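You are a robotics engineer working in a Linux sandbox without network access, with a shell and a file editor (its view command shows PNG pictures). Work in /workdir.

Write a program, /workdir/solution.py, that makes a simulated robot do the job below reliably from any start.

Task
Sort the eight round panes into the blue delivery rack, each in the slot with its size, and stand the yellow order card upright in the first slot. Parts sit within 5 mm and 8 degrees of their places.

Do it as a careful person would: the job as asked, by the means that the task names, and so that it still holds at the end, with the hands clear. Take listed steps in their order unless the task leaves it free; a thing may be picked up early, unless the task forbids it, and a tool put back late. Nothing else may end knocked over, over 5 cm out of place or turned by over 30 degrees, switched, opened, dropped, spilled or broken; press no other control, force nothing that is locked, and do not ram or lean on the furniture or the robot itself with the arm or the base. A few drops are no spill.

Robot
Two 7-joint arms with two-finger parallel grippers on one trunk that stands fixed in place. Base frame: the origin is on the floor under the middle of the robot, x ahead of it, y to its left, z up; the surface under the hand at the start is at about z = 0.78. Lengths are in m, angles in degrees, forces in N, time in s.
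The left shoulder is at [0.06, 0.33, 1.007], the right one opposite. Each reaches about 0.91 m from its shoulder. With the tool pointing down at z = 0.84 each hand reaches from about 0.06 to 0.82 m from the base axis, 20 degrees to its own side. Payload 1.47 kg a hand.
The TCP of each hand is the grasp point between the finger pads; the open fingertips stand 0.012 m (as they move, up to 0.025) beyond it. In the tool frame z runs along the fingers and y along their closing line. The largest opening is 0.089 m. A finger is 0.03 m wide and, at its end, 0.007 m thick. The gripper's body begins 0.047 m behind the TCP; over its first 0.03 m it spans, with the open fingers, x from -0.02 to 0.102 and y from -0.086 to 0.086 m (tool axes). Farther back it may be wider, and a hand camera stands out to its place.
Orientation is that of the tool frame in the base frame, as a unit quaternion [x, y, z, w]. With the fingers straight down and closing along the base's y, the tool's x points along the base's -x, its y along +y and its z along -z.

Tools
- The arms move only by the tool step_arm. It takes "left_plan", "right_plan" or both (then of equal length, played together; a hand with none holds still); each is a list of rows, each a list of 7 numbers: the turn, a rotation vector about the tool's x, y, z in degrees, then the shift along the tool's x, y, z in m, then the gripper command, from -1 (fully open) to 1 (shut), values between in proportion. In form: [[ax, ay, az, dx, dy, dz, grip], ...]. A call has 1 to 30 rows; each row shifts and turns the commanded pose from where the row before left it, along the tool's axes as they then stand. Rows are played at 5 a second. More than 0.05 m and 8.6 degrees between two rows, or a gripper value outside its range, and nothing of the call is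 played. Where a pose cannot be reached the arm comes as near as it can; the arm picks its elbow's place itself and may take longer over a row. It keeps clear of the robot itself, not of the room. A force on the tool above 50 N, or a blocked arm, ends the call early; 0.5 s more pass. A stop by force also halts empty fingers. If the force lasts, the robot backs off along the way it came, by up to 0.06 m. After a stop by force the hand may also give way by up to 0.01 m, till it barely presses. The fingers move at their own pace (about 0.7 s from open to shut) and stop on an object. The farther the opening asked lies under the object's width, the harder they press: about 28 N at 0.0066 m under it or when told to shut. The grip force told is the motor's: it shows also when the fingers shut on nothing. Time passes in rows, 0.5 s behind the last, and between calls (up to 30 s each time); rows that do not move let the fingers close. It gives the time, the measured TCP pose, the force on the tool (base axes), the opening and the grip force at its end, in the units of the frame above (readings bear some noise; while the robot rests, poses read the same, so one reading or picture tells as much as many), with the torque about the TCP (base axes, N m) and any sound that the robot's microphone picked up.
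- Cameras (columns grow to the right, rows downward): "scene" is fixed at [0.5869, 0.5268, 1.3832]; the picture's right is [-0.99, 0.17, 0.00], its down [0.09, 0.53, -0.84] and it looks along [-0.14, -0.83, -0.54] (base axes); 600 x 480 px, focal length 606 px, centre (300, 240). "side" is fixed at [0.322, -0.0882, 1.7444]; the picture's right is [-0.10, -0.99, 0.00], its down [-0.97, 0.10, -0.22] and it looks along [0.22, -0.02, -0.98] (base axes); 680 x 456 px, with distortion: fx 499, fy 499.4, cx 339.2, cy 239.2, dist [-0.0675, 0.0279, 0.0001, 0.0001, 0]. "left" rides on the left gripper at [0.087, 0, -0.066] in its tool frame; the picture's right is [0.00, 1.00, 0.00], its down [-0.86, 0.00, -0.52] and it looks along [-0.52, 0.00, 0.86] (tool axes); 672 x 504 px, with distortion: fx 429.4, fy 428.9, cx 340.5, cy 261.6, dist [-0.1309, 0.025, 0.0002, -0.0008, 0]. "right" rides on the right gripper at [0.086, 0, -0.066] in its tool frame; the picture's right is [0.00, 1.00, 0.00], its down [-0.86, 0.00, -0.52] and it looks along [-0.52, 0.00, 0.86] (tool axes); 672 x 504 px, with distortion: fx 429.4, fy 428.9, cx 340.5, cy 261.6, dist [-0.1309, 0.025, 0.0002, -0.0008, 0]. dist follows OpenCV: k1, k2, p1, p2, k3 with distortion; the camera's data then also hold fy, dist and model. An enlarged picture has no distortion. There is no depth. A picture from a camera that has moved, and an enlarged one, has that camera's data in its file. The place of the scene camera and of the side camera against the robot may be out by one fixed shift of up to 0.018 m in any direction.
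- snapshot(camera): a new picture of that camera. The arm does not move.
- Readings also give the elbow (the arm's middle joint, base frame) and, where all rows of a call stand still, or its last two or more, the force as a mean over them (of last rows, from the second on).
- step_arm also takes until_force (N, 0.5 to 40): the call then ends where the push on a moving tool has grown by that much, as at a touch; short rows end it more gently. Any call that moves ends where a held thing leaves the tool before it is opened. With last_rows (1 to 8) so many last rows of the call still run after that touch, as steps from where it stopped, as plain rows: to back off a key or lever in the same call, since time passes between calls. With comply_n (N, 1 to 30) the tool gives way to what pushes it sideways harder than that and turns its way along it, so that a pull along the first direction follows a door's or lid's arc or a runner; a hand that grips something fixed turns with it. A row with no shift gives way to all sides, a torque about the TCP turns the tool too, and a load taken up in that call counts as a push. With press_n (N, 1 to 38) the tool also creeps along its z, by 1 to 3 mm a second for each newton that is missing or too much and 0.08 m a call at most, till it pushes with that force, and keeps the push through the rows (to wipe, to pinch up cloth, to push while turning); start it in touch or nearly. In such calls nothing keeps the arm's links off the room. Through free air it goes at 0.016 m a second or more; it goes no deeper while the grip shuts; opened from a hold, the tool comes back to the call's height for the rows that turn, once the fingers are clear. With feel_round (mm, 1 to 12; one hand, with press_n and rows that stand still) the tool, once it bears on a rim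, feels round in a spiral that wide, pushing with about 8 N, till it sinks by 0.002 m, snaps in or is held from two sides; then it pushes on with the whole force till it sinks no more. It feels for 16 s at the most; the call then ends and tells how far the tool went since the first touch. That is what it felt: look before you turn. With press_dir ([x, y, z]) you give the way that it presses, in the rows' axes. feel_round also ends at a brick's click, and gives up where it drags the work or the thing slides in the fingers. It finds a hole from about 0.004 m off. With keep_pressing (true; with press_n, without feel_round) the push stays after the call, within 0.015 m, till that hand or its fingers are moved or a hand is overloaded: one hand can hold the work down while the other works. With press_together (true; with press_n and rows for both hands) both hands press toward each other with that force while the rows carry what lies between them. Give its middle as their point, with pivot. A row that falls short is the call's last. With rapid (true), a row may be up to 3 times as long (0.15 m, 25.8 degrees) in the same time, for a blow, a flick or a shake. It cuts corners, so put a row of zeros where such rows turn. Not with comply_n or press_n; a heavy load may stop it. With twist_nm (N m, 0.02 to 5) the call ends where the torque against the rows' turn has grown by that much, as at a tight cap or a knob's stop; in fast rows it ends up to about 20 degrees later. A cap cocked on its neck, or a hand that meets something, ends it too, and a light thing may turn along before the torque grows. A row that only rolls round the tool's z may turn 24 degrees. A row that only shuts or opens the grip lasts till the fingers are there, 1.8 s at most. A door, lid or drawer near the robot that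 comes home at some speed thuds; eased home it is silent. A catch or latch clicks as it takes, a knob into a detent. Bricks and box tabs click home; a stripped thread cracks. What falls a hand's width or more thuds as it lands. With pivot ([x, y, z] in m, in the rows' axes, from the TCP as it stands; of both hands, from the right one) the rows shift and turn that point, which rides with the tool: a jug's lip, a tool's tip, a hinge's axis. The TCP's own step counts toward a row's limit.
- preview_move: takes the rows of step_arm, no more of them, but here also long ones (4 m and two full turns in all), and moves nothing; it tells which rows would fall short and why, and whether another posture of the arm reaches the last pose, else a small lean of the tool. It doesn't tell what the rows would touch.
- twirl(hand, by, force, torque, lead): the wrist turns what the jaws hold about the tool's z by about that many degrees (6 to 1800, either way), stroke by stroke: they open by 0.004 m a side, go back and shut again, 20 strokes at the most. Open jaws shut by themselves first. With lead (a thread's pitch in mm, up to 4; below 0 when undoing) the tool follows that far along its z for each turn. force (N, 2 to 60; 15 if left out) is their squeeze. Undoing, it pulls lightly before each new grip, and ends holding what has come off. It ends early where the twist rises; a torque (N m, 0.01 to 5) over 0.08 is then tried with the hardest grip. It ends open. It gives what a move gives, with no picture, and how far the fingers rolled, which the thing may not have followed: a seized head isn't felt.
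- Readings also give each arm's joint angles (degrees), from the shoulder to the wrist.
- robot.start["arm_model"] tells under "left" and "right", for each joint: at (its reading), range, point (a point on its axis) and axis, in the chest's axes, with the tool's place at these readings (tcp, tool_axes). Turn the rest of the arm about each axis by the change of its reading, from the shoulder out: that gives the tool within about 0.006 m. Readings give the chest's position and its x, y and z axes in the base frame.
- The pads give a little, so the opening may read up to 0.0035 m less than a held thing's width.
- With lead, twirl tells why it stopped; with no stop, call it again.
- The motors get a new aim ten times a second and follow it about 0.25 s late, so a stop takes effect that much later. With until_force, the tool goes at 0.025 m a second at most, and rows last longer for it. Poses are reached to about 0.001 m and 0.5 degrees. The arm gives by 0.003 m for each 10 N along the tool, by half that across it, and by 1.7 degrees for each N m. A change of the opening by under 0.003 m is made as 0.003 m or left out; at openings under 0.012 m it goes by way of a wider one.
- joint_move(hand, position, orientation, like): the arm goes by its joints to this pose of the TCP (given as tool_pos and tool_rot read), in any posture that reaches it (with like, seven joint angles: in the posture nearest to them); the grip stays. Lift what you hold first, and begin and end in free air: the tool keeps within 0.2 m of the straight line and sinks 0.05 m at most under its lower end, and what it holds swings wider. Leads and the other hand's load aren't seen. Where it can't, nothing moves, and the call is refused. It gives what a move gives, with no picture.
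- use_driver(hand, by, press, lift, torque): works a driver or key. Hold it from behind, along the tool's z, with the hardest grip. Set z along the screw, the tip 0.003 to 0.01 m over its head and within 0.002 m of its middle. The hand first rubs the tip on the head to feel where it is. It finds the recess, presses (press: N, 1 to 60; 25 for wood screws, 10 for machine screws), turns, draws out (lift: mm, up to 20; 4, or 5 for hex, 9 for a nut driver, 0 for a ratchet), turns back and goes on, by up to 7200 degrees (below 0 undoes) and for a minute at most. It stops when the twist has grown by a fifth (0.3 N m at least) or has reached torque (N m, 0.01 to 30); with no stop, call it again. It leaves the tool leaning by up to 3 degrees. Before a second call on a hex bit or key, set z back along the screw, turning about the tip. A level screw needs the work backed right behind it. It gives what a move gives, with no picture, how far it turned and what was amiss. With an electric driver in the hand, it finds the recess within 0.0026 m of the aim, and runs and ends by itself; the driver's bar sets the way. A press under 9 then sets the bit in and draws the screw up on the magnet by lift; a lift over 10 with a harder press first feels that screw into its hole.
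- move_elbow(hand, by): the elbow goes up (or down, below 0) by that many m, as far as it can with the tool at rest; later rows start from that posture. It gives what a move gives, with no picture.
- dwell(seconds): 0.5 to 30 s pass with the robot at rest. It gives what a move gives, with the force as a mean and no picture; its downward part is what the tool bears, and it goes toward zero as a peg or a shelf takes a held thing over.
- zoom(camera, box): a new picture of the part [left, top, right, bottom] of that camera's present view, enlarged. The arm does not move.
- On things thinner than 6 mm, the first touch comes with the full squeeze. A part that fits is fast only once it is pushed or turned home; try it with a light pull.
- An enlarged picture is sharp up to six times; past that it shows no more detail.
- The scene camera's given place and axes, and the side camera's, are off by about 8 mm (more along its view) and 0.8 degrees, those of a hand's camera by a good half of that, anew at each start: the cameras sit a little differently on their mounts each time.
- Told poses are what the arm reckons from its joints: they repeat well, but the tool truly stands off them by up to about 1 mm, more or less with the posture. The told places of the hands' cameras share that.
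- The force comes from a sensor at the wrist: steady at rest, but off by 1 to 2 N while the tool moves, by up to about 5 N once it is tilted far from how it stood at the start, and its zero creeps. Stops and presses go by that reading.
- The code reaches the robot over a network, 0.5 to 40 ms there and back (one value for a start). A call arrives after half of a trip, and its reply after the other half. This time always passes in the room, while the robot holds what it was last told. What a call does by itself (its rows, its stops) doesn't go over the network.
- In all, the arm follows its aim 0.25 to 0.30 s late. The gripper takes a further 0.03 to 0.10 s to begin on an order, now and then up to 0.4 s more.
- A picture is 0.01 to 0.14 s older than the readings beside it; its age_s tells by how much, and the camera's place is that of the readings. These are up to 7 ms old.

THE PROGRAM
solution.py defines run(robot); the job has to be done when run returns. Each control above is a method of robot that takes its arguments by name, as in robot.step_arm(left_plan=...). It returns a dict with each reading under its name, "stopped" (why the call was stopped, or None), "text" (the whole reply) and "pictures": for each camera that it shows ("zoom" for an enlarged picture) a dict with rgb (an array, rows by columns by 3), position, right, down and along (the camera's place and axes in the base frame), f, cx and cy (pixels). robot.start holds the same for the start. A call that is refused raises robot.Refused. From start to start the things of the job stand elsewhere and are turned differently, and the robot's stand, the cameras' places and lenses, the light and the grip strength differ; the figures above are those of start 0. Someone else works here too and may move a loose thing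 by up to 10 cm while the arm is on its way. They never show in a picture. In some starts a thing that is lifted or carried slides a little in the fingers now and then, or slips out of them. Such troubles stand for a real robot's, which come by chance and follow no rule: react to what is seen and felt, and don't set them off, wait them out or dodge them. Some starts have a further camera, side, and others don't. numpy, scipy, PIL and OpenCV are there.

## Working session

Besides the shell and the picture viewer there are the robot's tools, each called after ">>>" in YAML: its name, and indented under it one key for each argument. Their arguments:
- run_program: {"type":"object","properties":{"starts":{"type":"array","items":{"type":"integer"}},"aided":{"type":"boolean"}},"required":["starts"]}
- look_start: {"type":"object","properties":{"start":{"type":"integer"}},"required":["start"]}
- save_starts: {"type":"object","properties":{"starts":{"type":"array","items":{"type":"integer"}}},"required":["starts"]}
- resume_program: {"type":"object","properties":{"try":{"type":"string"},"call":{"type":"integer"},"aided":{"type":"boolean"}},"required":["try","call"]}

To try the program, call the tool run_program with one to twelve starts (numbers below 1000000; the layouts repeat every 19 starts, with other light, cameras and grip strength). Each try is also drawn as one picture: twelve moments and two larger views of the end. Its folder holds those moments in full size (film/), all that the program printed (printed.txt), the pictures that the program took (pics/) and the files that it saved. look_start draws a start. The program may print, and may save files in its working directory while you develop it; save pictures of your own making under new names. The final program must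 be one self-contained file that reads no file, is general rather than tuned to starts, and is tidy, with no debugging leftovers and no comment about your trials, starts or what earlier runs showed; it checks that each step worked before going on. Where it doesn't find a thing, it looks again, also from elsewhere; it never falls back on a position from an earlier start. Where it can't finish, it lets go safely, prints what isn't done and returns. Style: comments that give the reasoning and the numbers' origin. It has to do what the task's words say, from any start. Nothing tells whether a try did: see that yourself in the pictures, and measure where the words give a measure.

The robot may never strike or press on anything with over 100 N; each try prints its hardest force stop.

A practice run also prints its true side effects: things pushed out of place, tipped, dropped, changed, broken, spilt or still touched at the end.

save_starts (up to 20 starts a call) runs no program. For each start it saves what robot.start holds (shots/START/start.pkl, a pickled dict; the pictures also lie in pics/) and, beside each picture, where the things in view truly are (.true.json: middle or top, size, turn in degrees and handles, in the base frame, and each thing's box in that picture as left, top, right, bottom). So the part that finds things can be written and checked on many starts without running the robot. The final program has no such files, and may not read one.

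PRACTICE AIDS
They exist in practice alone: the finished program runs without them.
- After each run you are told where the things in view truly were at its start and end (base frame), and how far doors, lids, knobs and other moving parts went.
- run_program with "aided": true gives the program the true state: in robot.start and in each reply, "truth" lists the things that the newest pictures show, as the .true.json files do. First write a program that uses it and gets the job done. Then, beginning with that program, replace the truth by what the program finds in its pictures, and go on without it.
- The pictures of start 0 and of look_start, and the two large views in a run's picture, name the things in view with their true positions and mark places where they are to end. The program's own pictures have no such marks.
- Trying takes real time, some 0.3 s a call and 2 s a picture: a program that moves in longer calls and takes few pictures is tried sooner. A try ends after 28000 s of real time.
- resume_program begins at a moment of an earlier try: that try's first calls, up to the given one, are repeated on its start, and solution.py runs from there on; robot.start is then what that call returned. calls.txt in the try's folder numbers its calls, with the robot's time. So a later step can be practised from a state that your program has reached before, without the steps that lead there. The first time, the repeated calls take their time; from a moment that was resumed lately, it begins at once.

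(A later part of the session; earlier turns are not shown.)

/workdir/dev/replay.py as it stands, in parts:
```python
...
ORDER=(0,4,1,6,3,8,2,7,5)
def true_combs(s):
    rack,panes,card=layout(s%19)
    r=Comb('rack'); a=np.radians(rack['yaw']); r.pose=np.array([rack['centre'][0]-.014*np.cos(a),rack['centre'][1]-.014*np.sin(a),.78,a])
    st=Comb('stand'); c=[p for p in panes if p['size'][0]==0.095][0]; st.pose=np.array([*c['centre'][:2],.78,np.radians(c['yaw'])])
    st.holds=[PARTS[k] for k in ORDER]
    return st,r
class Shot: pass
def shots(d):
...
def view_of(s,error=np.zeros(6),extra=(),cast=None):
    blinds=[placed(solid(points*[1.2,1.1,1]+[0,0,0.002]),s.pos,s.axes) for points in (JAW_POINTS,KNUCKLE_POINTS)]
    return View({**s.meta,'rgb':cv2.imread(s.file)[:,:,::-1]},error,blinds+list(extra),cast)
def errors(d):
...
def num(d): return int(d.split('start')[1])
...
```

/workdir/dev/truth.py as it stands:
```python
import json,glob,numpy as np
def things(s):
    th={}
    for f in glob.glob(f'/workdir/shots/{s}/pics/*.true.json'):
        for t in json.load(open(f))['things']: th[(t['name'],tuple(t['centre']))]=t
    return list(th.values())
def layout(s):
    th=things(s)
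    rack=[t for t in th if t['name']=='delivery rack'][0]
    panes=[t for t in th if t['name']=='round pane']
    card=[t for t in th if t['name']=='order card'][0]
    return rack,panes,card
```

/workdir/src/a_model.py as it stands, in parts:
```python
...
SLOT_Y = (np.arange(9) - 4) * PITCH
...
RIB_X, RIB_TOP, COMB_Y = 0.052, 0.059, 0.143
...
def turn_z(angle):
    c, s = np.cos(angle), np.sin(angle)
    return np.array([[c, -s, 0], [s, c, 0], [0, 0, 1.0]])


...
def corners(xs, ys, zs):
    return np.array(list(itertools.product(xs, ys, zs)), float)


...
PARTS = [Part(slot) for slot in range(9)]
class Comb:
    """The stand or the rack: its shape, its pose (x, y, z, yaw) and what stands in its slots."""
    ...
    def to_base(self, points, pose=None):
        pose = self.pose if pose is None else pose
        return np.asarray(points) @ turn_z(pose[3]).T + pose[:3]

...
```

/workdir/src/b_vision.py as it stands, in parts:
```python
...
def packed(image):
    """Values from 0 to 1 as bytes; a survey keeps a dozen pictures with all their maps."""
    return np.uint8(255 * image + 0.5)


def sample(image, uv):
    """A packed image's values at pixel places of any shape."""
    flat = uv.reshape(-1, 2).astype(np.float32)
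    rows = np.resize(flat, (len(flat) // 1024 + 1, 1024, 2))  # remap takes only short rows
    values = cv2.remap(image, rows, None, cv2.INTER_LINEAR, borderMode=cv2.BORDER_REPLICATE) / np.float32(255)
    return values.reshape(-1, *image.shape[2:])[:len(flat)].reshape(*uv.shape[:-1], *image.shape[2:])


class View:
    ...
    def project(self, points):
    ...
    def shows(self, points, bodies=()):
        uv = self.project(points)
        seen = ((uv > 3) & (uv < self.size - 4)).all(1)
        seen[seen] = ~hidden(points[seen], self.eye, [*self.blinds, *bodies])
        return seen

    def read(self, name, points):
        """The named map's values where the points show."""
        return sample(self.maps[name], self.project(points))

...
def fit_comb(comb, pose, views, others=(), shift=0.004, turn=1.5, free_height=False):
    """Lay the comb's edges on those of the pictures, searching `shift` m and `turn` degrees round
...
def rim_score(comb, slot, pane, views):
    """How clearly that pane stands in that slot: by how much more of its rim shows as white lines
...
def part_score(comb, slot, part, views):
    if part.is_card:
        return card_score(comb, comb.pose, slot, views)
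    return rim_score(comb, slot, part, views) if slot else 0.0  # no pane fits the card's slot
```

>>> run_program:
  starts: [1,4,8,10,12,17]
  aided: true

```text
start 1: the program ran to its end; ended at 322 s after 182 calls; force stops 0; side effects: none; picture: runs/013_start1/film.png
truly, at the start (base frame, m): delivery rack middle [0.519, -0.102, 0.809], turned 110.0 degrees; round pane middle [0.409, 0.152, 0.854], turned -99.0 degrees; round pane middle [0.44, 0.147, 0.837], turned -99.0 degrees; round pane middle [0.47, 0.142, 0.866], turned -99.0 degrees; round pane middle [0.501, 0.137, 0.849], turned -99.0 degrees; round pane middle [0.532, 0.132, 0.878], turned -99.0 degrees; round pane middle [0.562, 0.127, 0.843], turned -99.0 degrees; round pane middle [0.593, 0.122, 0.872], turned -99.0 degrees; round pane middle [0.624, 0.117, 0.86], turned -99.0 degrees; order card middle [0.379, 0.156, 0.842], turned -99.0 degrees; pane stand middle [0.501, 0.137, 0.809], turned -99.0 degrees
truly, at the end (base frame, m): delivery rack middle [0.519, -0.102, 0.809], turned 110.0 degrees; round pane middle [0.524, -0.115, 0.854], turned 110.0 degrees; round pane middle [0.44, 0.147, 0.837], turned -99.0 degrees; round pane middle [0.473, 0.141, 0.866], turned -99.0 degrees; round pane middle [0.501, 0.137, 0.849], turned -99.0 degrees; round pane middle [0.46, 0.009, 0.853], turned -175.0 degrees; round pane middle [0.582, -0.094, 0.843], turned 110.0 degrees; round pane middle [0.436, -0.147, 0.872], turned 110.0 degrees; round pane middle [0.552, 0.068, 0.83], turned -70.0 degrees; order card middle [0.532, 0.042, 0.801], turned 171.0 degrees
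S 29 0.9 041638275 --------- 0.83 0.11
  SOUND 41 heard thud
DROP 8 16 at [ 0.45 -0.02  1.12] -> [0.461, 0.01, 0.853] tilt 90 [132. -20.  73.] [139.  16.  73.]
The 135 mm pane slid 24 mm in the fingers: taking a new grip.
   insert 53 the 135 mm pane calls 2 height 25.7
DROP 6 1 at [0.47 0.14 1.08] -> [0.471, 0.142, 0.866] tilt 90 [  0. -31.  86.] [259. -38.  86.]
  SOUND 95 heard thud
DROP 5 10 at [0.59 0.07 1.09] -> [0.554, 0.068, 0.831] tilt 121 [61. 63. 51.] [161. -91.  51.]
skip the 95 mm pane the fingers touched something on their way down over the 95 mm pane
skip the 75 mm pane the fingers touched something on their way down over the 75 mm pane
  SOUND 174 heard thud
DROP 0 15 at [0.48 0.06 1.04] -> [0.532, 0.042, 0.801] tilt 137 [89. 45. 21.] [144. -62.  21.]
Not done: the order card is in no slot.
Not done: the 75 mm pane stands in slot 3 of the stand.
Not done: the 95 mm pane stands in slot 5 of the stand.
Not done: the 115 mm pane is in no slot.
Not done: the 125 mm pane is in no slot.
Not done: the 145 mm pane is in no slot.

start 4: the program ran to its end; ended at 355 s after 202 calls; force stops 0; side effects: pr was dropped, not set down; pr was dropped, not set down; pr was dropped, not set down; pr was dropped, not set down; picture: runs/013_start4/film.png
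truly, at the start (base frame, m): delivery rack middle [0.474, -0.219, 0.809], turned 82.0 degrees; round pane middle [0.403, 0.082, 0.854], turned -100.0 degrees; round pane middle [0.434, 0.077, 0.837], turned -100.0 degrees; round pane middle [0.464, 0.072, 0.866], turned -100.0 degrees; round pane middle [0.495, 0.066, 0.849], turned -100.0 degrees; round pane middle [0.525, 0.061, 0.878], turned -100.0 degrees; round pane middle [0.556, 0.055, 0.843], turned -100.0 degrees; round pane middle [0.586, 0.05, 0.872], turned -100.0 degrees; round pane middle [0.617, 0.044, 0.86], turned -100.0 degrees; order card middle [0.372, 0.088, 0.842], turned -100.0 degrees; pane stand middle [0.495, 0.066, 0.809], turned -100.0 degrees
truly, at the end (base frame, m): delivery rack middle [0.474, -0.219, 0.809], turned 81.0 degrees; round pane middle [0.473, -0.233, 0.854], turned 81.0 degrees; round pane middle [0.475, -0.005, 0.816], turned -3.0 degrees; round pane middle [0.411, -0.224, 0.866], turned 82.0 degrees; round pane middle [0.494, 0.066, 0.849], turned -100.0 degrees; round pane middle [0.431, -0.061, 0.782], turned -4.0 degrees; round pane middle [0.534, -0.243, 0.843], turned 81.0 degrees; round pane middle [0.513, -0.091, 0.806], turned -1.0 degrees; round pane middle [0.442, -0.228, 0.86], turned 81.0 degrees; order card middle [0.595, -0.25, 0.842], turned 81.0 degrees
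S 29 1.1 041638275 --------- 0.76 0.10
  SOUND 41 heard thud
DROP 8 8 at [ 0.49 -0.02  1.12] -> [0.432, -0.059, 0.789] tilt 175 [136. -40.   9.] [165.  65.   9.]
  SOUND 56 heard thud
DROP 7 12 at [ 0.51 -0.06  1.11] -> [0.512, -0.091, 0.81] tilt 167 [154.  44.  30.] [145. -19.  30.]
  SOUND 129 heard thud
DROP 3 3 at [0.49 0.07 1.07] -> [0.494, 0.066, 0.849] tilt 90 [ 2. -0. 69.] [299.  23.  69.]
The 85 mm pane slid 13 mm in the fingers: taking a new grip.
  SOUND 173 heard thud
DROP 1 13 at [ 0.48 -0.05  1.05] -> [0.475, -0.005, 0.816] tilt 51 [75. -6. 36.] [226.  31.  36.]
   check 190 rack 0.31 [ 1.56 -0.17  0.44]
Not done: the 75 mm pane is in no slot.
Not done: the 95 mm pane is in no slot.
Not done: the 135 mm pane is in no slot.
Not done: the 145 mm pane is in no slot.

start 8: the program ran to its end; ended at 269 s after 158 calls; force stops 0; side effects: none; picture: runs/013_start8/film.png
truly, at the start (base frame, m): delivery rack middle [0.555, -0.191, 0.809], turned 156.0 degrees; round pane middle [0.502, 0.099, 0.854], turned -99.0 degrees; round pane middle [0.532, 0.094, 0.837], turned -99.0 degrees; round pane middle [0.563, 0.089, 0.866], turned -99.0 degrees; round pane middle [0.594, 0.084, 0.849], turned -99.0 degrees; round pane middle [0.624, 0.079, 0.878], turned -99.0 degrees; round pane middle [0.655, 0.074, 0.843], turned -99.0 degrees; round pane middle [0.685, 0.069, 0.872], turned -99.0 degrees; round pane middle [0.716, 0.064, 0.86], turned -99.0 degrees; order card middle [0.471, 0.104, 0.842], turned -99.0 degrees
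truly, at the end (base frame, m): delivery rack middle [0.555, -0.191, 0.809], turned 156.0 degrees; round pane middle [0.453, 0.001, 0.789], turned -34.0 degrees; round pane middle [0.532, 0.094, 0.837], turned -99.0 degrees; round pane middle [0.58, 0.096, 0.883], turned -1.0 degrees; round pane middle [0.595, 0.084, 0.849], turned -99.0 degrees; round pane middle [0.627, 0.078, 0.878], turned -98.0 degrees; round pane middle [0.655, 0.074, 0.843], turned -99.0 degrees; round pane middle [0.53, -0.281, 0.872], turned 155.0 degrees; round pane middle [0.555, -0.225, 0.86], turned 155.0 degrees; order card middle [0.499, 0.01, 0.795], turned -13.0 degrees
S 29 0.7 041638275 --------- 0.85 0.12
DROP 8 3 at [0.61 0.02 1.12] -> [0.622, 0.079, 0.878] tilt 91 [-1. 29. 98.] [  64. -274.   98.]
  SOUND 74 heard thud
DROP 6 9 at [ 0.55 -0.03  1.1 ] -> [0.58, 0.097, 0.883] tilt 45 [-11. -15. 103.] [ 110. -273.  103.]
  SOUND 110 heard thud
DROP 4 11 at [0.52 0.04 1.08] -> [0.51, 0.055, 0.892] tilt 90 [ 42. -77. 112.] [ 157. -205.  112.]
skip the 95 mm pane the fingers touched something on their way down over the 95 mm pane
skip the 85 mm pane the right hand touched something on its way in
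   check 133 stand 0.2 [ 0.03 -1.09 -0.32]
skip the 75 mm pane the fingers touched something on their way down over the 75 mm pane
  SOUND 150 heard thud
DROP 0 17 at [0.53 0.03 1.04] -> [0.499, 0.01, 0.795] tilt 97 [ 88. -80.  15.] [ 148. -160.   15.]
Not done: the order card is in no slot.
Not done: the 75 mm pane stands in slot 3 of the stand.
Not done: the 85 mm pane stands in slot 7 of the stand.
Not done: the 95 mm pane stands in slot 5 of the stand.
Not done: the 105 mm pane is in no slot.
Not done: the 125 mm pane is in no slot.
Not done: the 145 mm pane is in no slot.

start 10: the program ran to its end; ended at 371 s after 200 calls; force stops 0; side effects: pr was dropped, not set down; pr was dropped, not set down; pr was dropped, not set down; picture: runs/013_start10/film.png
truly, at the start (base frame, m): delivery rack middle [0.527, -0.181, 0.809], turned 74.0 degrees; round pane middle [0.442, 0.131, 0.854], turned -83.0 degrees; round pane middle [0.473, 0.135, 0.837], turned -83.0 degrees; round pane middle [0.503, 0.139, 0.866], turned -83.0 degrees; round pane middle [0.534, 0.142, 0.849], turned -83.0 degrees; round pane middle [0.565, 0.146, 0.878], turned -83.0 degrees; round pane middle [0.596, 0.149, 0.843], turned -83.0 degrees; round pane middle [0.627, 0.153, 0.872], turned -83.0 degrees; round pane middle [0.657, 0.157, 0.86], turned -83.0 degrees; order card middle [0.411, 0.128, 0.842], turned -83.0 degrees; pane stand middle [0.534, 0.142, 0.809], turned -83.0 degrees; leaflet middle [0.818, -0.068, 0.913], turned -91.0 degrees; curled sandpaper middle [0.721, -0.382, 0.801], its own corners [[0.758, -0.407, 0.83], [0.683, -0.36, 0.83], [0.692, -0.344, 0.81], [0.767, -0.39, 0.809]], 36% lying open
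truly, at the end (base frame, m): delivery rack middle [0.527, -0.181, 0.809], turned 74.0 degrees; round pane middle [0.541, -0.08, 0.809], turned 136.0 degrees; round pane middle [0.487, -0.049, 0.818], turned -97.0 degrees; round pane middle [0.464, -0.178, 0.866], turned 74.0 degrees; round pane middle [0.567, -0.039, 0.798], turned -173.0 degrees; round pane middle [0.404, -0.16, 0.877], turned 74.0 degrees; round pane middle [0.583, -0.212, 0.843], turned 74.0 degrees; round pane middle [0.433, -0.169, 0.872], turned 74.0 degrees; round pane middle [0.493, -0.186, 0.86], turned 74.0 degrees; order card middle [0.372, -0.009, 0.781], turned 66.0 degrees
S 29 0.5 041638275 --------- 0.32 0.23
  REFUSED 109 joint_move it found no way there; nothing moved
  SOUND 123 heard thud
DROP 4 11 at [0.47 0.02 1.08] -> [0.541, -0.08, 0.809] tilt 149 [221. -18.  29.] [113.  12.  29.]
DROP 3 17 at [ 0.55 -0.05  1.07] -> [0.567, -0.039, 0.798] tilt 20 [183.  12.  18.] [159.  -2.  18.]
DROP 1 3 at [0.47 0.13 1.05] -> [0.487, -0.049, 0.818] tilt 89 [184. -69.  38.] [131.  74.  38.]
  SOUND 191 heard thud
DROP 0 10 at [0.47 0.04 1.04] -> [0.372, -0.009, 0.781] tilt 90 [ 130. -180.    1.] [137. 196.   1.]
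Not done: the order card is in no slot.
Not done: the 75 mm pane is in no slot.
Not done: the 95 mm pane is in no slot.
Not done: the 105 mm pane is in no slot.

start 12: the program ran to its end; ended at 385 s after 221 calls; force stops 0; side effects: pr was dropped, not set down; pr was dropped, not set down; pr was dropped, not set down; picture: runs/013_start12/film.png
truly, at the start (base frame, m): delivery rack middle [0.571, -0.055, 0.809], turned -160.0 degrees; round pane middle [0.425, 0.234, 0.854], turned -90.0 degrees; round pane middle [0.456, 0.234, 0.837], turned -90.0 degrees; round pane middle [0.487, 0.234, 0.866], turned -90.0 degrees; round pane middle [0.518, 0.233, 0.849], turned -90.0 degrees; round pane middle [0.549, 0.233, 0.878], turned -90.0 degrees; round pane middle [0.58, 0.233, 0.843], turned -90.0 degrees; round pane middle [0.611, 0.233, 0.872], turned -90.0 degrees; round pane middle [0.642, 0.233, 0.86], turned -90.0 degrees; order card middle [0.394, 0.234, 0.842], turned -90.0 degrees
truly, at the end (base frame, m): delivery rack middle [0.571, -0.055, 0.809], turned -160.0 degrees; round pane middle [0.557, -0.04, 0.858], turned -158.0 degrees; round pane middle [0.456, 0.234, 0.837], turned -90.0 degrees; round pane middle [0.606, -0.109, 0.866], turned -160.0 degrees; round pane middle [0.425, 0.234, 0.849], turned -90.0 degrees; round pane middle [0.627, -0.167, 0.878], turned -160.0 degrees; round pane middle [0.506, 0.082, 0.82], turned 34.0 degrees; round pane middle [0.616, -0.138, 0.872], turned -160.0 degrees; round pane middle [0.595, -0.081, 0.86], turned -160.0 degrees; order card middle [0.393, 0.234, 0.842], turned -90.0 degrees
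S 29 0.8 041638275 --------- 0.59 0.16
The 105 mm pane slid 14 mm in the fingers: taking a new grip.
   insert 121 the 105 mm pane calls 2 height 13.9
  SOUND 130 heard thud
DROP 4 16 at [ 0.55 -0.03  1.08] -> [0.557, -0.04, 0.858] tilt 20 [273.  40.  78.] [ 22. -19.  78.]
skip the 95 mm pane the 95 mm pane would not go into its slot
  SOUND 182 heard thud
DROP 2 9 at [0.57 0.1  1.06] -> [0.506, 0.082, 0.82] tilt 68 [152. -12.  40.] [  28. -151.   40.]
DROP 1 2 at [0.46 0.22 1.05] -> [0.456, 0.234, 0.837] tilt 90 [ -1. -63.  57.] [  23. -311.   57.]
  SOUND 213 heard thud
DROP 0 6 at [0.44 0.19 1.04] -> [0.393, 0.234, 0.842] tilt 2 [   0. -126.   62.] [  82. -332.   62.]
Not done: the order card is in no slot.
Not done: the 75 mm pane is in no slot.
Not done: the 85 mm pane is in no slot.
Not done: the 95 mm pane stands in slot 2 of the stand.
Not done: the 105 mm pane is in no slot.

start 17: the program ran to its end; ended at 292 s after 167 calls; force stops 0; side effects: none; picture: runs/013_start17/film.png
truly, at the start (base frame, m): delivery rack middle [0.514, -0.193, 0.809], turned -78.0 degrees; round pane middle [0.441, 0.025, 0.854], turned -68.0 degrees; round pane middle [0.469, 0.037, 0.837], turned -68.0 degrees; round pane middle [0.498, 0.048, 0.866], turned -68.0 degrees; round pane middle [0.527, 0.06, 0.849], turned -68.0 degrees; round pane middle [0.556, 0.071, 0.878], turned -68.0 degrees; round pane middle [0.584, 0.083, 0.843], turned -68.0 degrees; round pane middle [0.613, 0.095, 0.872], turned -68.0 degrees; round pane middle [0.642, 0.106, 0.86], turned -68.0 degrees; order card middle [0.412, 0.013, 0.842], turned -68.0 degrees; pane stand middle [0.527, 0.06, 0.809], turned -68.0 degrees
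truly, at the end (base frame, m): delivery rack middle [0.514, -0.193, 0.809], turned -78.0 degrees; round pane middle [0.579, -0.056, 0.789], turned -6.0 degrees; round pane middle [0.469, 0.037, 0.837], turned -68.0 degrees; round pane middle [0.5, 0.049, 0.866], turned -68.0 degrees; round pane middle [0.527, 0.06, 0.849], turned -68.0 degrees; round pane middle [0.559, 0.072, 0.878], turned -67.0 degrees; round pane middle [0.584, 0.083, 0.843], turned -68.0 degrees; round pane middle [0.602, -0.16, 0.872], turned -78.0 degrees; round pane middle [0.542, -0.173, 0.86], turned -78.0 degrees; order card middle [0.39, -0.206, 0.842], turned -78.0 degrees
S 28 1.4 041638275 --------- 0.72 0.13
DROP 8 2 at [0.56 0.03 1.06] -> [0.555, 0.071, 0.877] tilt 90 [-1. 31. 97.] [-237.   96.   97.]
  SOUND 76 heard thud
DROP 6 2 at [0.5  0.05 1.1 ] -> [0.498, 0.048, 0.866] tilt 90 [ -0. -31.  86.] [-226.   35.   86.]
  SOUND 112 heard thud
DROP 4 12 at [ 0.51 -0.18  1.08] -> [0.579, -0.056, 0.789] tilt 7 [126.   5.   9.] [-108.   93.    9.]
skip the 95 mm pane the fingers touched something on their way down over the 95 mm pane
skip the 85 mm pane the left hand touched something on its way in
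skip the 75 mm pane the fingers touched something on their way down over the 75 mm pane
Not done: the 75 mm pane stands in slot 3 of the stand.
Not done: the 85 mm pane stands in slot 7 of the stand.
Not done: the 95 mm pane stands in slot 5 of the stand.
Not done: the 105 mm pane is in no slot.
Not done: the 125 mm pane is in no slot.
Not done: the 145 mm pane is in no slot.
```

```bash
cd /workdir/dev && cat > t35.py <<'E'
from replay import *
d=sys.argv[1]; n1=int(sys.argv[2]); which=int(sys.argv[3])
S=[s for s in shots(d) if s.n<=n1][-12:]; e=errors(d); c=true_combs(num(d))[which]
if which: c.holds=[None]*9
V=[view_of(s,e[s.hand]) for s in S]; c.pose=fit_comb(c,c.pose,V)[0]
print(np.array([[part_score(c,k,p,V) for p in PARTS] for k in range(9)]))
ims=[]
for s,v in zip(S,V):
    m=v.project(c.to_base([0,0,.08])).clip(0,[672,504]).astype(int); im=np.pad(cv2.imread(s.file),((300,300),(300,300),(0,0)))
    ims.append(im[m[1]+300-170:m[1]+300+170,m[0]+300-190:m[0]+300+190])
cv2.imwrite('/workdir/v/a.png',np.vstack([np.hstack(ims[k*4:k*4+4]) for k in range(3)]))
E
python t35.py ../runs/013_start10 30 0
```

```text
[[ 0.99  0.    0.    0.    0.    0.    0.    0.    0.  ]
 [ 0.01  0.03 -0.15 -0.03  0.65 -0.21 -0.05  0.02  0.07]
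 [ 0.05  0.72 -0.1  -0.09 -0.04 -0.   -0.02  0.02  0.03]
 [ 0.03 -0.03  0.06 -0.03 -0.01  0.2   0.75 -0.03 -0.05]
 [ 0.04 -0.08 -0.1   0.49  0.08 -0.03 -0.01  0.01 -0.01]
 [ 0.07  0.04 -0.   -0.01  0.02 -0.02 -0.05 -0.1   0.57]
 [ 0.05  0.07  0.16 -0.09 -0.06  0.01 -0.02  0.01  0.06]
 [ 0.01 -0.06  0.01  0.01 -0.    0.04  0.02  0.6   0.02]
 [ 0.03 -0.06  0.02  0.07  0.22  0.26 -0.02 -0.02 -0.03]]
```

View /workdir/v/a.png

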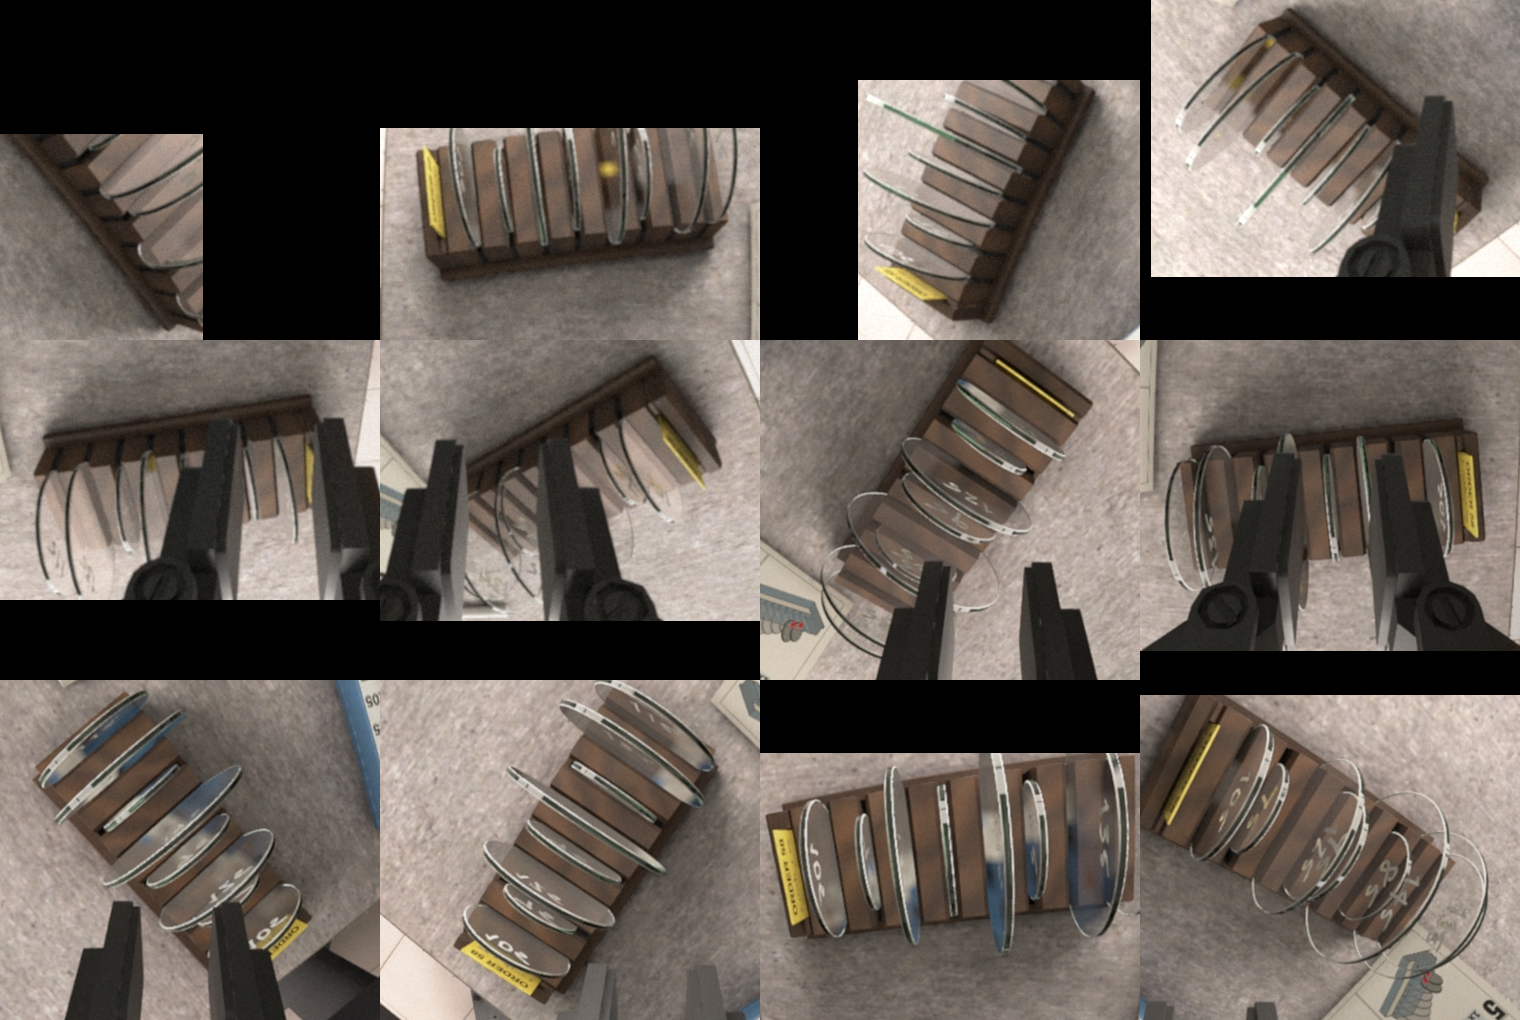

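```bash
cd /workdir/dev && cat > t36.py <<'E'
# build a compact set of surveys with true contents for trying rim measures
from replay import *
import replay
out=[]
D=[d for d in sorted(glob.glob('/workdir/runs/0[01][0-9]_start*')) if os.path.exists(d+'/log.pkl') and int(d.split('/')[-1][:3])>=9]
for d in D[int(sys.argv[1])::2]:
    S=shots(d)
    if len(S)<12: continue
    e=errors(d); T=true_combs(num(d)); done='stand in their slots' in open(d+'/printed.txt').read()
    for which,SS in ((0,S[:12]),(1,S[-12:])):
        if which and not done: continue
        c=Comb(T[which].name); V=[view_of(s,e[s.hand]) for s in SS]
        if which: c.holds=list(PARTS)
        c.pose=fit_comb(c,T[which].pose,V)[0]
        out.append(dict(d=d,which=which,pose=c.pose,shots=[(s.file,s.meta,s.pos,s.axes,e[s.hand]) for s in SS]))
pickle.dump(out,open(f'set{sys.argv[1]}.pkl','wb'))
E
export OMP_NUM_THREADS=1; python t36.py 0 & python t36.py 1; wait
cat > t37.py <<'E'
from replay import *
def views(r):
    V=[]
    for f,meta,pos,axes,e in r['shots']:
        s=Shot(); s.file,s.meta,s.pos,s.axes=f,meta,pos,axes; V.append(view_of(s,e))
    return V
SET=sorted(pickle.load(open('set0.pkl','rb'))+pickle.load(open('set1.pkl','rb')),key=lambda r:(r['which'],r['d']))
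if __name__=='__main__':
  print(len(SET))
  for r in SET:
    if (r['d'][-11:],r['which']) not in (('013_start10',0),('011_start26',1),('/010_start0',0)): continue
    V=views(r); c=Comb('rack' if r['which'] else 'stand'); order=range(9) if r['which'] else ORDER
    print(r['d'])
    for ax in range(3):
      for dd in (-2,-1,0,1,2):
        if ax and not dd: continue
        c.pose=r['pose']+np.append(turn_z(r['pose'][3])@(np.eye(3)[ax]*dd/1000),0)
        print('xyz'[ax],dd,np.array([rim_score(c,k,PARTS[order[k]],V) for k in range(1,9)]))
E
python t37.py
```

```text
50
/workdir/runs/010_start0
x -2 [0.49 0.49 0.33 0.23 0.35 0.13 0.17 0.11]
x -1 [0.76 0.71 0.59 0.36 0.51 0.32 0.34 0.24]
x 0 [0.94 0.87 0.76 0.51 0.66 0.56 0.52 0.38]
x 1 [1.01 0.96 0.85 0.66 0.77 0.75 0.81 0.58]
x 2 [0.86 0.9  0.78 0.71 0.69 0.86 0.87 0.69]
y -2 [0.86 0.61 0.73 0.5  0.7  0.24 0.61 0.5 ]
y -1 [0.92 0.86 0.75 0.57 0.7  0.5  0.56 0.45]
y 1 [0.94 0.86 0.72 0.55 0.59 0.51 0.61 0.36]
y 2 [0.91 0.68 0.67 0.5  0.63 0.44 0.56 0.33]
z -2 [0.75 0.78 0.69 0.57 0.69 0.51 0.63 0.37]
z -1 [0.86 0.83 0.72 0.56 0.59 0.55 0.66 0.43]
z 1 [0.97 0.85 0.71 0.56 0.68 0.5  0.58 0.41]
z 2 [0.93 0.75 0.59 0.46 0.65 0.43 0.65 0.4 ]
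/workdir/runs/013_start10
x -2 [0.42 0.35 0.46 0.27 0.32 0.08 0.31 0.1 ]
x -1 [0.61 0.56 0.65 0.4  0.45 0.16 0.5  0.25]
x 0 [0.74 0.77 0.77 0.49 0.54 0.22 0.67 0.32]
x 1 [0.81 0.91 0.81 0.54 0.51 0.31 0.68 0.38]
x 2 [0.76 0.89 0.71 0.5  0.37 0.31 0.58 0.39]
y -2 [0.68 0.51 0.73 0.55 0.5  0.33 0.58 0.58]
y -1 [0.75 0.77 0.75 0.53 0.58 0.33 0.64 0.55]
y 1 [ 0.7   0.74  0.75  0.51  0.39 -0.08  0.3   0.03]
y 2 [0.87 0.4  0.71 0.49 0.43 0.05 0.14 0.19]
z -2 [0.75 0.66 0.66 0.42 0.57 0.47 0.62 0.61]
z -1 [0.7  0.77 0.75 0.46 0.56 0.36 0.78 0.46]
z 1 [0.71 0.69 0.67 0.48 0.45 0.09 0.52 0.21]
z 2 [0.58 0.55 0.58 0.4  0.32 0.   0.39 0.09]
/workdir/runs/011_start26
x -2 [0.81 0.41 0.45 0.6  1.19 1.3  0.93 0.55]
x -1 [1.   0.52 0.42 0.64 1.4  1.51 1.04 0.69]
x 0 [1.12 0.54 0.46 0.6  1.39 1.51 0.94 0.68]
x 1 [1.   0.51 0.38 0.53 1.21 1.37 0.84 0.53]
x 2 [0.72 0.36 0.22 0.32 0.87 0.82 0.53 0.22]
y -2 [0.93 0.52 0.42 0.8  1.37 1.41 0.79 0.69]
y -1 [1.1  0.51 0.48 0.82 1.44 1.49 0.82 0.69]
y 1 [0.98 0.48 0.37 0.59 1.25 1.46 0.95 0.68]
y 2 [1.04 0.51 0.46 0.29 0.28 0.99 0.62 0.46]
z -2 [1.08 0.62 0.42 0.73 1.24 1.38 0.71 0.51]
z -1 [1.1  0.55 0.43 0.76 1.35 1.51 0.83 0.62]
z 1 [0.94 0.43 0.34 0.55 1.28 1.44 0.97 0.68]
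z 2 [0.61 0.37 0.2  0.5  0.91 1.25 0.95 0.57]
```

```bash
cd /workdir/dev && cat > t38.py <<'E'
from t37 import *
from scipy.optimize import linear_sum_assignment
def maps(f):
    rgb=cv2.imread(f); tone=cv2.GaussianBlur(np.sqrt(rgb/np.float32(255)),(0,0),.6)
    r5,r3,r7=(cv2.getStructuringElement(cv2.MORPH_ELLIPSE,(n,n)) for n in(5,3,7))
    top=cv2.morphologyEx(tone.min(2),cv2.MORPH_TOPHAT,r5); blk=cv2.morphologyEx(tone.mean(2),cv2.MORPH_BLACKHAT,r7)
    g=lambda x,s=.05:packed(x**2/(x**2+s**2))
    return dict(now=g(cv2.dilate(top,r3)),d5=g(cv2.dilate(top,r5)),both=g(cv2.dilate(np.maximum(top,blk*.6),r3)),raw=g(top,.035))
SH=corners([-1,0,1],[-1,0,1],[0])[:,:2]*1.2
def scores(comb,slot,pane,V,M):
    angles = np.linspace(-0.5, np.pi + 0.5, 40)
    angles = angles[pane.seat + pane.half_width * np.sin(angles) > RIB_TOP + 0.003]
    leans = np.radians([-1.2, -0.6, 0, 0.6, 1.2])
    lean, radius, face, angle = np.meshgrid(leans, pane.half_width - 0.0003 + np.array([0, -0.005, 0.005]),(-0.0022, 0.0022), angles, indexing="ij")
    z = pane.seat + radius * np.sin(angle)
    points = comb.to_base(np.stack([radius * np.cos(angle), SLOT_Y[slot] + face + lean * (z - 0.04), z], -1))
    seen = np.array([view.shows(points.reshape(-1, 3)).reshape(z.shape) for view in V]); uv=[v.project(points) for v in V]
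    n=np.maximum(seen.sum((0,3,4)),50); out={}
    for k in M[0]:
        w=np.array([sample(m[k],u) for m,u in zip(M,uv)]); sh=(w*seen).sum((0,3,4))/n
        own,*o=sh[sh[:,0].argmax()]; out[k]=5*(own-np.mean(o))
    for k in('now','both','raw'):
        w=np.array([(sample(m[k],u[1:4:1]+SH[:,None,None,None,None])*s[1:4]).sum((3,4)).max(0) for m,u,s in zip(M,uv,seen)]); sh=w.sum(0)/n[1:4]
        own,*o=sh[sh[:,0].argmax()]; out[k+'+']=5*(own-np.mean(o))
    return out
res=[]
for r in SET[int(sys.argv[1])::2]:
    V=views(r); M=[maps(s[0]) for s in r['shots']]; c=Comb('rack' if r['which'] else 'stand'); c.pose=r['pose']; order=list(range(9) if r['which'] else ORDER)
    o=true_combs(num(r['d']))[1-r['which']]
    S=[[scores(cc,k,p,V,M) for p in PARTS[1:]] for cc in(c,o) for k in range(1,9)]
    res.append((r['d'],r['which'],order,{k:np.array([[x[k] for x in row] for row in S]) for k in S[0][0]}))
pickle.dump(res,open(f'res{sys.argv[1]}.pkl','wb'))
E
cat > t39.py <<'E'
import pickle,numpy as np
np.set_printoptions(precision=2,suppress=True,linewidth=200)
R=pickle.load(open('res0.pkl','rb'))+pickle.load(open('res1.pkl','rb'))
for k in R[0][3]:
    own=[];empty=[];marg=[]
    for d,w,order,S in R:
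        s=S[k]; idx=np.array(order[1:])-1; o=s[np.arange(8),idx]; t=s[:8].copy(); t[np.arange(8),idx]=-9
        own.append(o.min()); empty.append(s[8:].max()); marg.append((o-t.max(1)).min())
    print(f'{k:6}','own',np.sort(own)[:6],np.median(own).round(2),'empty',np.sort(empty)[-4:],'margin',np.sort(marg)[:6])
E
export OMP_NUM_THREADS=1; python t38.py 0 & python t38.py 1; wait; python t39.py
```

```text
now    own [0.22 0.38 0.46 0.46 0.47 0.49] 0.71 empty [0.17 0.18 0.19 0.2 ] margin [0.12 0.23 0.27 0.3  0.38 0.39]
d5     own [0.36 0.37 0.38 0.39 0.39 0.39] 0.56 empty [0.2  0.2  0.21 0.22] margin [0.16 0.23 0.24 0.26 0.27 0.32]
both   own [0.29 0.33 0.33 0.41 0.43 0.45] 0.57 empty [0.28 0.28 0.33 0.33] margin [0.22 0.24 0.25 0.3  0.33 0.35]
raw    own [0.03 0.31 0.35 0.37 0.41 0.41] 0.74 empty [0.18 0.18 0.2  0.22] margin [-0.03  0.21  0.23  0.25  0.28  0.29]
now+   own [0.24 0.35 0.36 0.36 0.36 0.36] 0.54 empty [0.17 0.17 0.17 0.18] margin [0.16 0.19 0.23 0.23 0.3  0.31]
both+  own [0.23 0.23 0.24 0.3  0.31 0.31] 0.42 empty [0.22 0.23 0.26 0.3 ] margin [0.09 0.19 0.2  0.2  0.22 0.23]
raw+   own [0.1  0.33 0.37 0.39 0.41 0.41] 0.58 empty [0.18 0.18 0.18 0.2 ] margin [0.05 0.16 0.26 0.28 0.3  0.33]
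```

```bash
cd /workdir; ls; cat mk.sh; wc -l src/*; cat src/a_model*
```

```text
__pycache__
dev
mk.sh
pics
runs
shots
solution.py
src
start0
summ.py
v
#!/bin/bash
cd /workdir
cat src/a_model.py src/b_vision.py src/c_arm.py src/d_plan.py src/e_job.py "$@" > solution.py
python -m py_compile solution.py && wc -l solution.py
  155 src/a_model.py
  299 src/b_vision.py
  216 src/c_arm.py
  120 src/d_plan.py
  313 src/e_job.py
 1103 total
"""Sort the eight round panes and the order card from the brown stand into the blue rack.

Both hand cameras survey the table: they calibrate their own mounts, find stand and rack by
fitting a model to the pictures, and tell the panes apart by their rims. Then, largest first,
each part is pinched by its faces, drawn straight out of its slot and lowered by touch into the
rack. Anything unexpected leads to a new survey and a new plan, and a last survey checks the result.
"""
import itertools
from collections import namedtuple

import cv2
import numpy as np
from scipy.optimize import least_squares, linear_sum_assignment
from scipy.spatial import ConvexHull
from scipy.spatial.transform import Rotation

# ---------------------------------------------------------------------------------------------
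# Shapes (m), measured in close pictures from the hand cameras.
#
# Stand and rack are the same comb of ten ribs; the rack has a label strip beside it as well.
# A comb's frame: origin on the table under the middle slot, x along the slots (toward the
# labels), y along the row from the card's slot (number 0) to the 145 slot (number 8), z up.
# ---------------------------------------------------------------------------------------------
TABLE = 0.78                     # from the task
PITCH = 0.031
SLOT_Y = (np.arange(9) - 4) * PITCH
SLOT_HALF = np.array([0.0013] + [0.0029] * 8)
RIB_X, RIB_TOP, COMB_Y = 0.052, 0.059, 0.143
CHAMFER_Y, CHAMFER_Z = 0.0035, 0.005
PLATE_X, PLATE_TOP = 0.064, 0.012
LABEL_X, LABEL_TOP = 0.0915, 0.037
VEE_TIP = 0.014                  # a pane rests in a V with 30 degree flanks, which centres it
UP = np.array([0.0, 0.0, 1.0])


def turn_z(angle):
    c, s = np.cos(angle), np.sin(angle)
    return np.array([[c, -s, 0], [s, c, 0], [0, 0, 1.0]])


def wrap(angle):
    return (angle + np.pi) % (2 * np.pi) - np.pi


def unit(v):
    return v / np.linalg.norm(v, axis=-1, keepdims=True)


def corners(xs, ys, zs):
    return np.array(list(itertools.product(xs, ys, zs)), float)


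def solid(points):
    """The convex hull of the points, as rows (normal, offset) that are negative inside."""
    return np.unique(ConvexHull(points).equations.round(7), axis=0)


def placed(body, origin, axes):
    normals = body[:, :3] @ axes.T
    return np.column_stack([normals, body[:, 3] - normals @ origin])


def hidden(points, eye, bodies):
    """Which of the points have one of the solids between them and the eye."""
    blocked = np.zeros(len(points), bool)
    for body in bodies:
        height = points @ body[:, :3].T + body[:, 3] + 2e-5  # a point on a face is outside
        climb = (eye - points) @ body[:, :3].T
        crossing = -height / np.where(climb == 0, 1e-12, climb)
        blocked |= np.where(climb < 0, crossing, 0).max(1) < np.where(climb >= 0, crossing, 1).min(1)
    return blocked


class Part:
    """A pane or the card. Its frame is that of a comb, with the origin in its own middle."""

    def __init__(self, slot):
        self.slot = slot  # where it belongs in the rack, by the labels CARD, 75, 85, ... 145
        self.is_card = slot == 0
        if self.is_card:
            self.name, self.thick, self.seat = "the order card", 0.002, 0.062
            self.half_width, self.half_height = 0.036, 0.028
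            self.outline = corners((-0.036, 0.036), [0], (-0.028, 0.028))[[0, 1, 3, 2]]
        else:
            radius = 0.0325 + 0.005 * slot
            self.name, self.thick = f"the {2000 * radius:.0f} mm pane", 0.005
            self.half_width = self.half_height = radius
            self.seat = VEE_TIP + radius / np.cos(np.radians(30))
            a = np.linspace(0, 2 * np.pi, 24, endpoint=False)
            self.outline = radius * np.column_stack([np.cos(a), 0 * a, np.sin(a)])
        self.bottom = self.seat - self.half_height
        self.body = self.slab(0)
        self.shadow = self.slab(0.003)  # with room for its play in a slot

    def slab(self, grow):
        side = np.array([0, self.thick / 2 + grow, 0])
        outline = self.outline * (1 + grow / self.half_height)
        return solid(np.vstack([outline + side, outline - side]))


PARTS = [Part(slot) for slot in range(9)]


class Comb:
    """The stand or the rack: its shape, its pose (x, y, z, yaw) and what stands in its slots."""

    def __init__(self, name):
        self.name, self.is_rack = name, name == "rack"
        self.pose, self.holds = None, [None] * 9
        self.x_range = (-PLATE_X, LABEL_X if self.is_rack else PLATE_X)

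        def block(y0, y1, z0, z1):
            return [(y0, z0), (y1, z0), (y1, z1), (y0, z1)]

        # Every piece is a profile in (y, z) drawn out along x.
        prisms = [(block(-COMB_Y, COMB_Y, 0, PLATE_TOP), *self.x_range)]
        shoulder = RIB_TOP - CHAMFER_Z
        for a, b in zip([-COMB_Y, *(SLOT_Y + SLOT_HALF)], [*(SLOT_Y - SLOT_HALF), COMB_Y]):
            prisms.append(([(a, PLATE_TOP), (b, PLATE_TOP), (b, shoulder), (b - CHAMFER_Y, RIB_TOP),
                            (a + CHAMFER_Y, RIB_TOP), (a, shoulder)], -RIB_X, RIB_X))
        if self.is_rack:
            prisms.append((block(-COMB_Y, COMB_Y, PLATE_TOP, LABEL_TOP), RIB_X + 0.001, LABEL_X))
        self.bodies, middles, spans = [], [], []
        for profile, x0, x1 in prisms:
            near, far = (np.array([[x, y, z] for y, z in profile]) for x in (x0, x1))
            self.bodies.append(solid(np.vstack([near, far])))
            for a, b in [*zip(near, far), *zip(near, np.roll(near, 1, 0)), *zip(far, np.roll(far, 1, 0))]:
                n = int(np.ceil(np.linalg.norm(b - a) / 0.011))
                middles += [a + (b - a) * (k + 0.5) / n for k in range(n)]
                spans += [(b - a) / n] * n
        self.middles, self.spans = np.array(middles), np.array(spans)  # its edges, in short pieces
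        # The slots' floors are too dark to show an edge, so they only serve to hide others.
        self.bodies.append(solid(corners((-0.05, 0.05), (-0.14, 0.14), (0.001, 0.035))))
        self.hull = solid(np.vstack([corners((-RIB_X, RIB_X), (-COMB_Y, COMB_Y), (0, RIB_TOP)),
                                     corners(self.x_range, (-COMB_Y, COMB_Y), (0, PLATE_TOP)),
                                     corners(self.x_range[1:], (-COMB_Y, COMB_Y),
                                             [LABEL_TOP if self.is_rack else 0])]))

    def to_base(self, points, pose=None):
        pose = self.pose if pose is None else pose
        return np.asarray(points) @ turn_z(pose[3]).T + pose[:3]

    def seat(self, slot, part, pose=None):
        """Where the part's middle is when it stands in that slot."""
        return self.to_base([0, SLOT_Y[slot], part.seat], pose)

    def contents(self, pose=None, shape="shadow", but=None):
        pose = self.pose if pose is None else pose
        return [placed(getattr(part, shape), self.seat(slot, part, pose), turn_z(pose[3]))
                for slot, part in enumerate(self.holds) if part and part is not but]

    def outer(self, pose=None):
        pose = self.pose if pose is None else pose
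        return placed(self.hull, pose[:3], turn_z(pose[3]))
```

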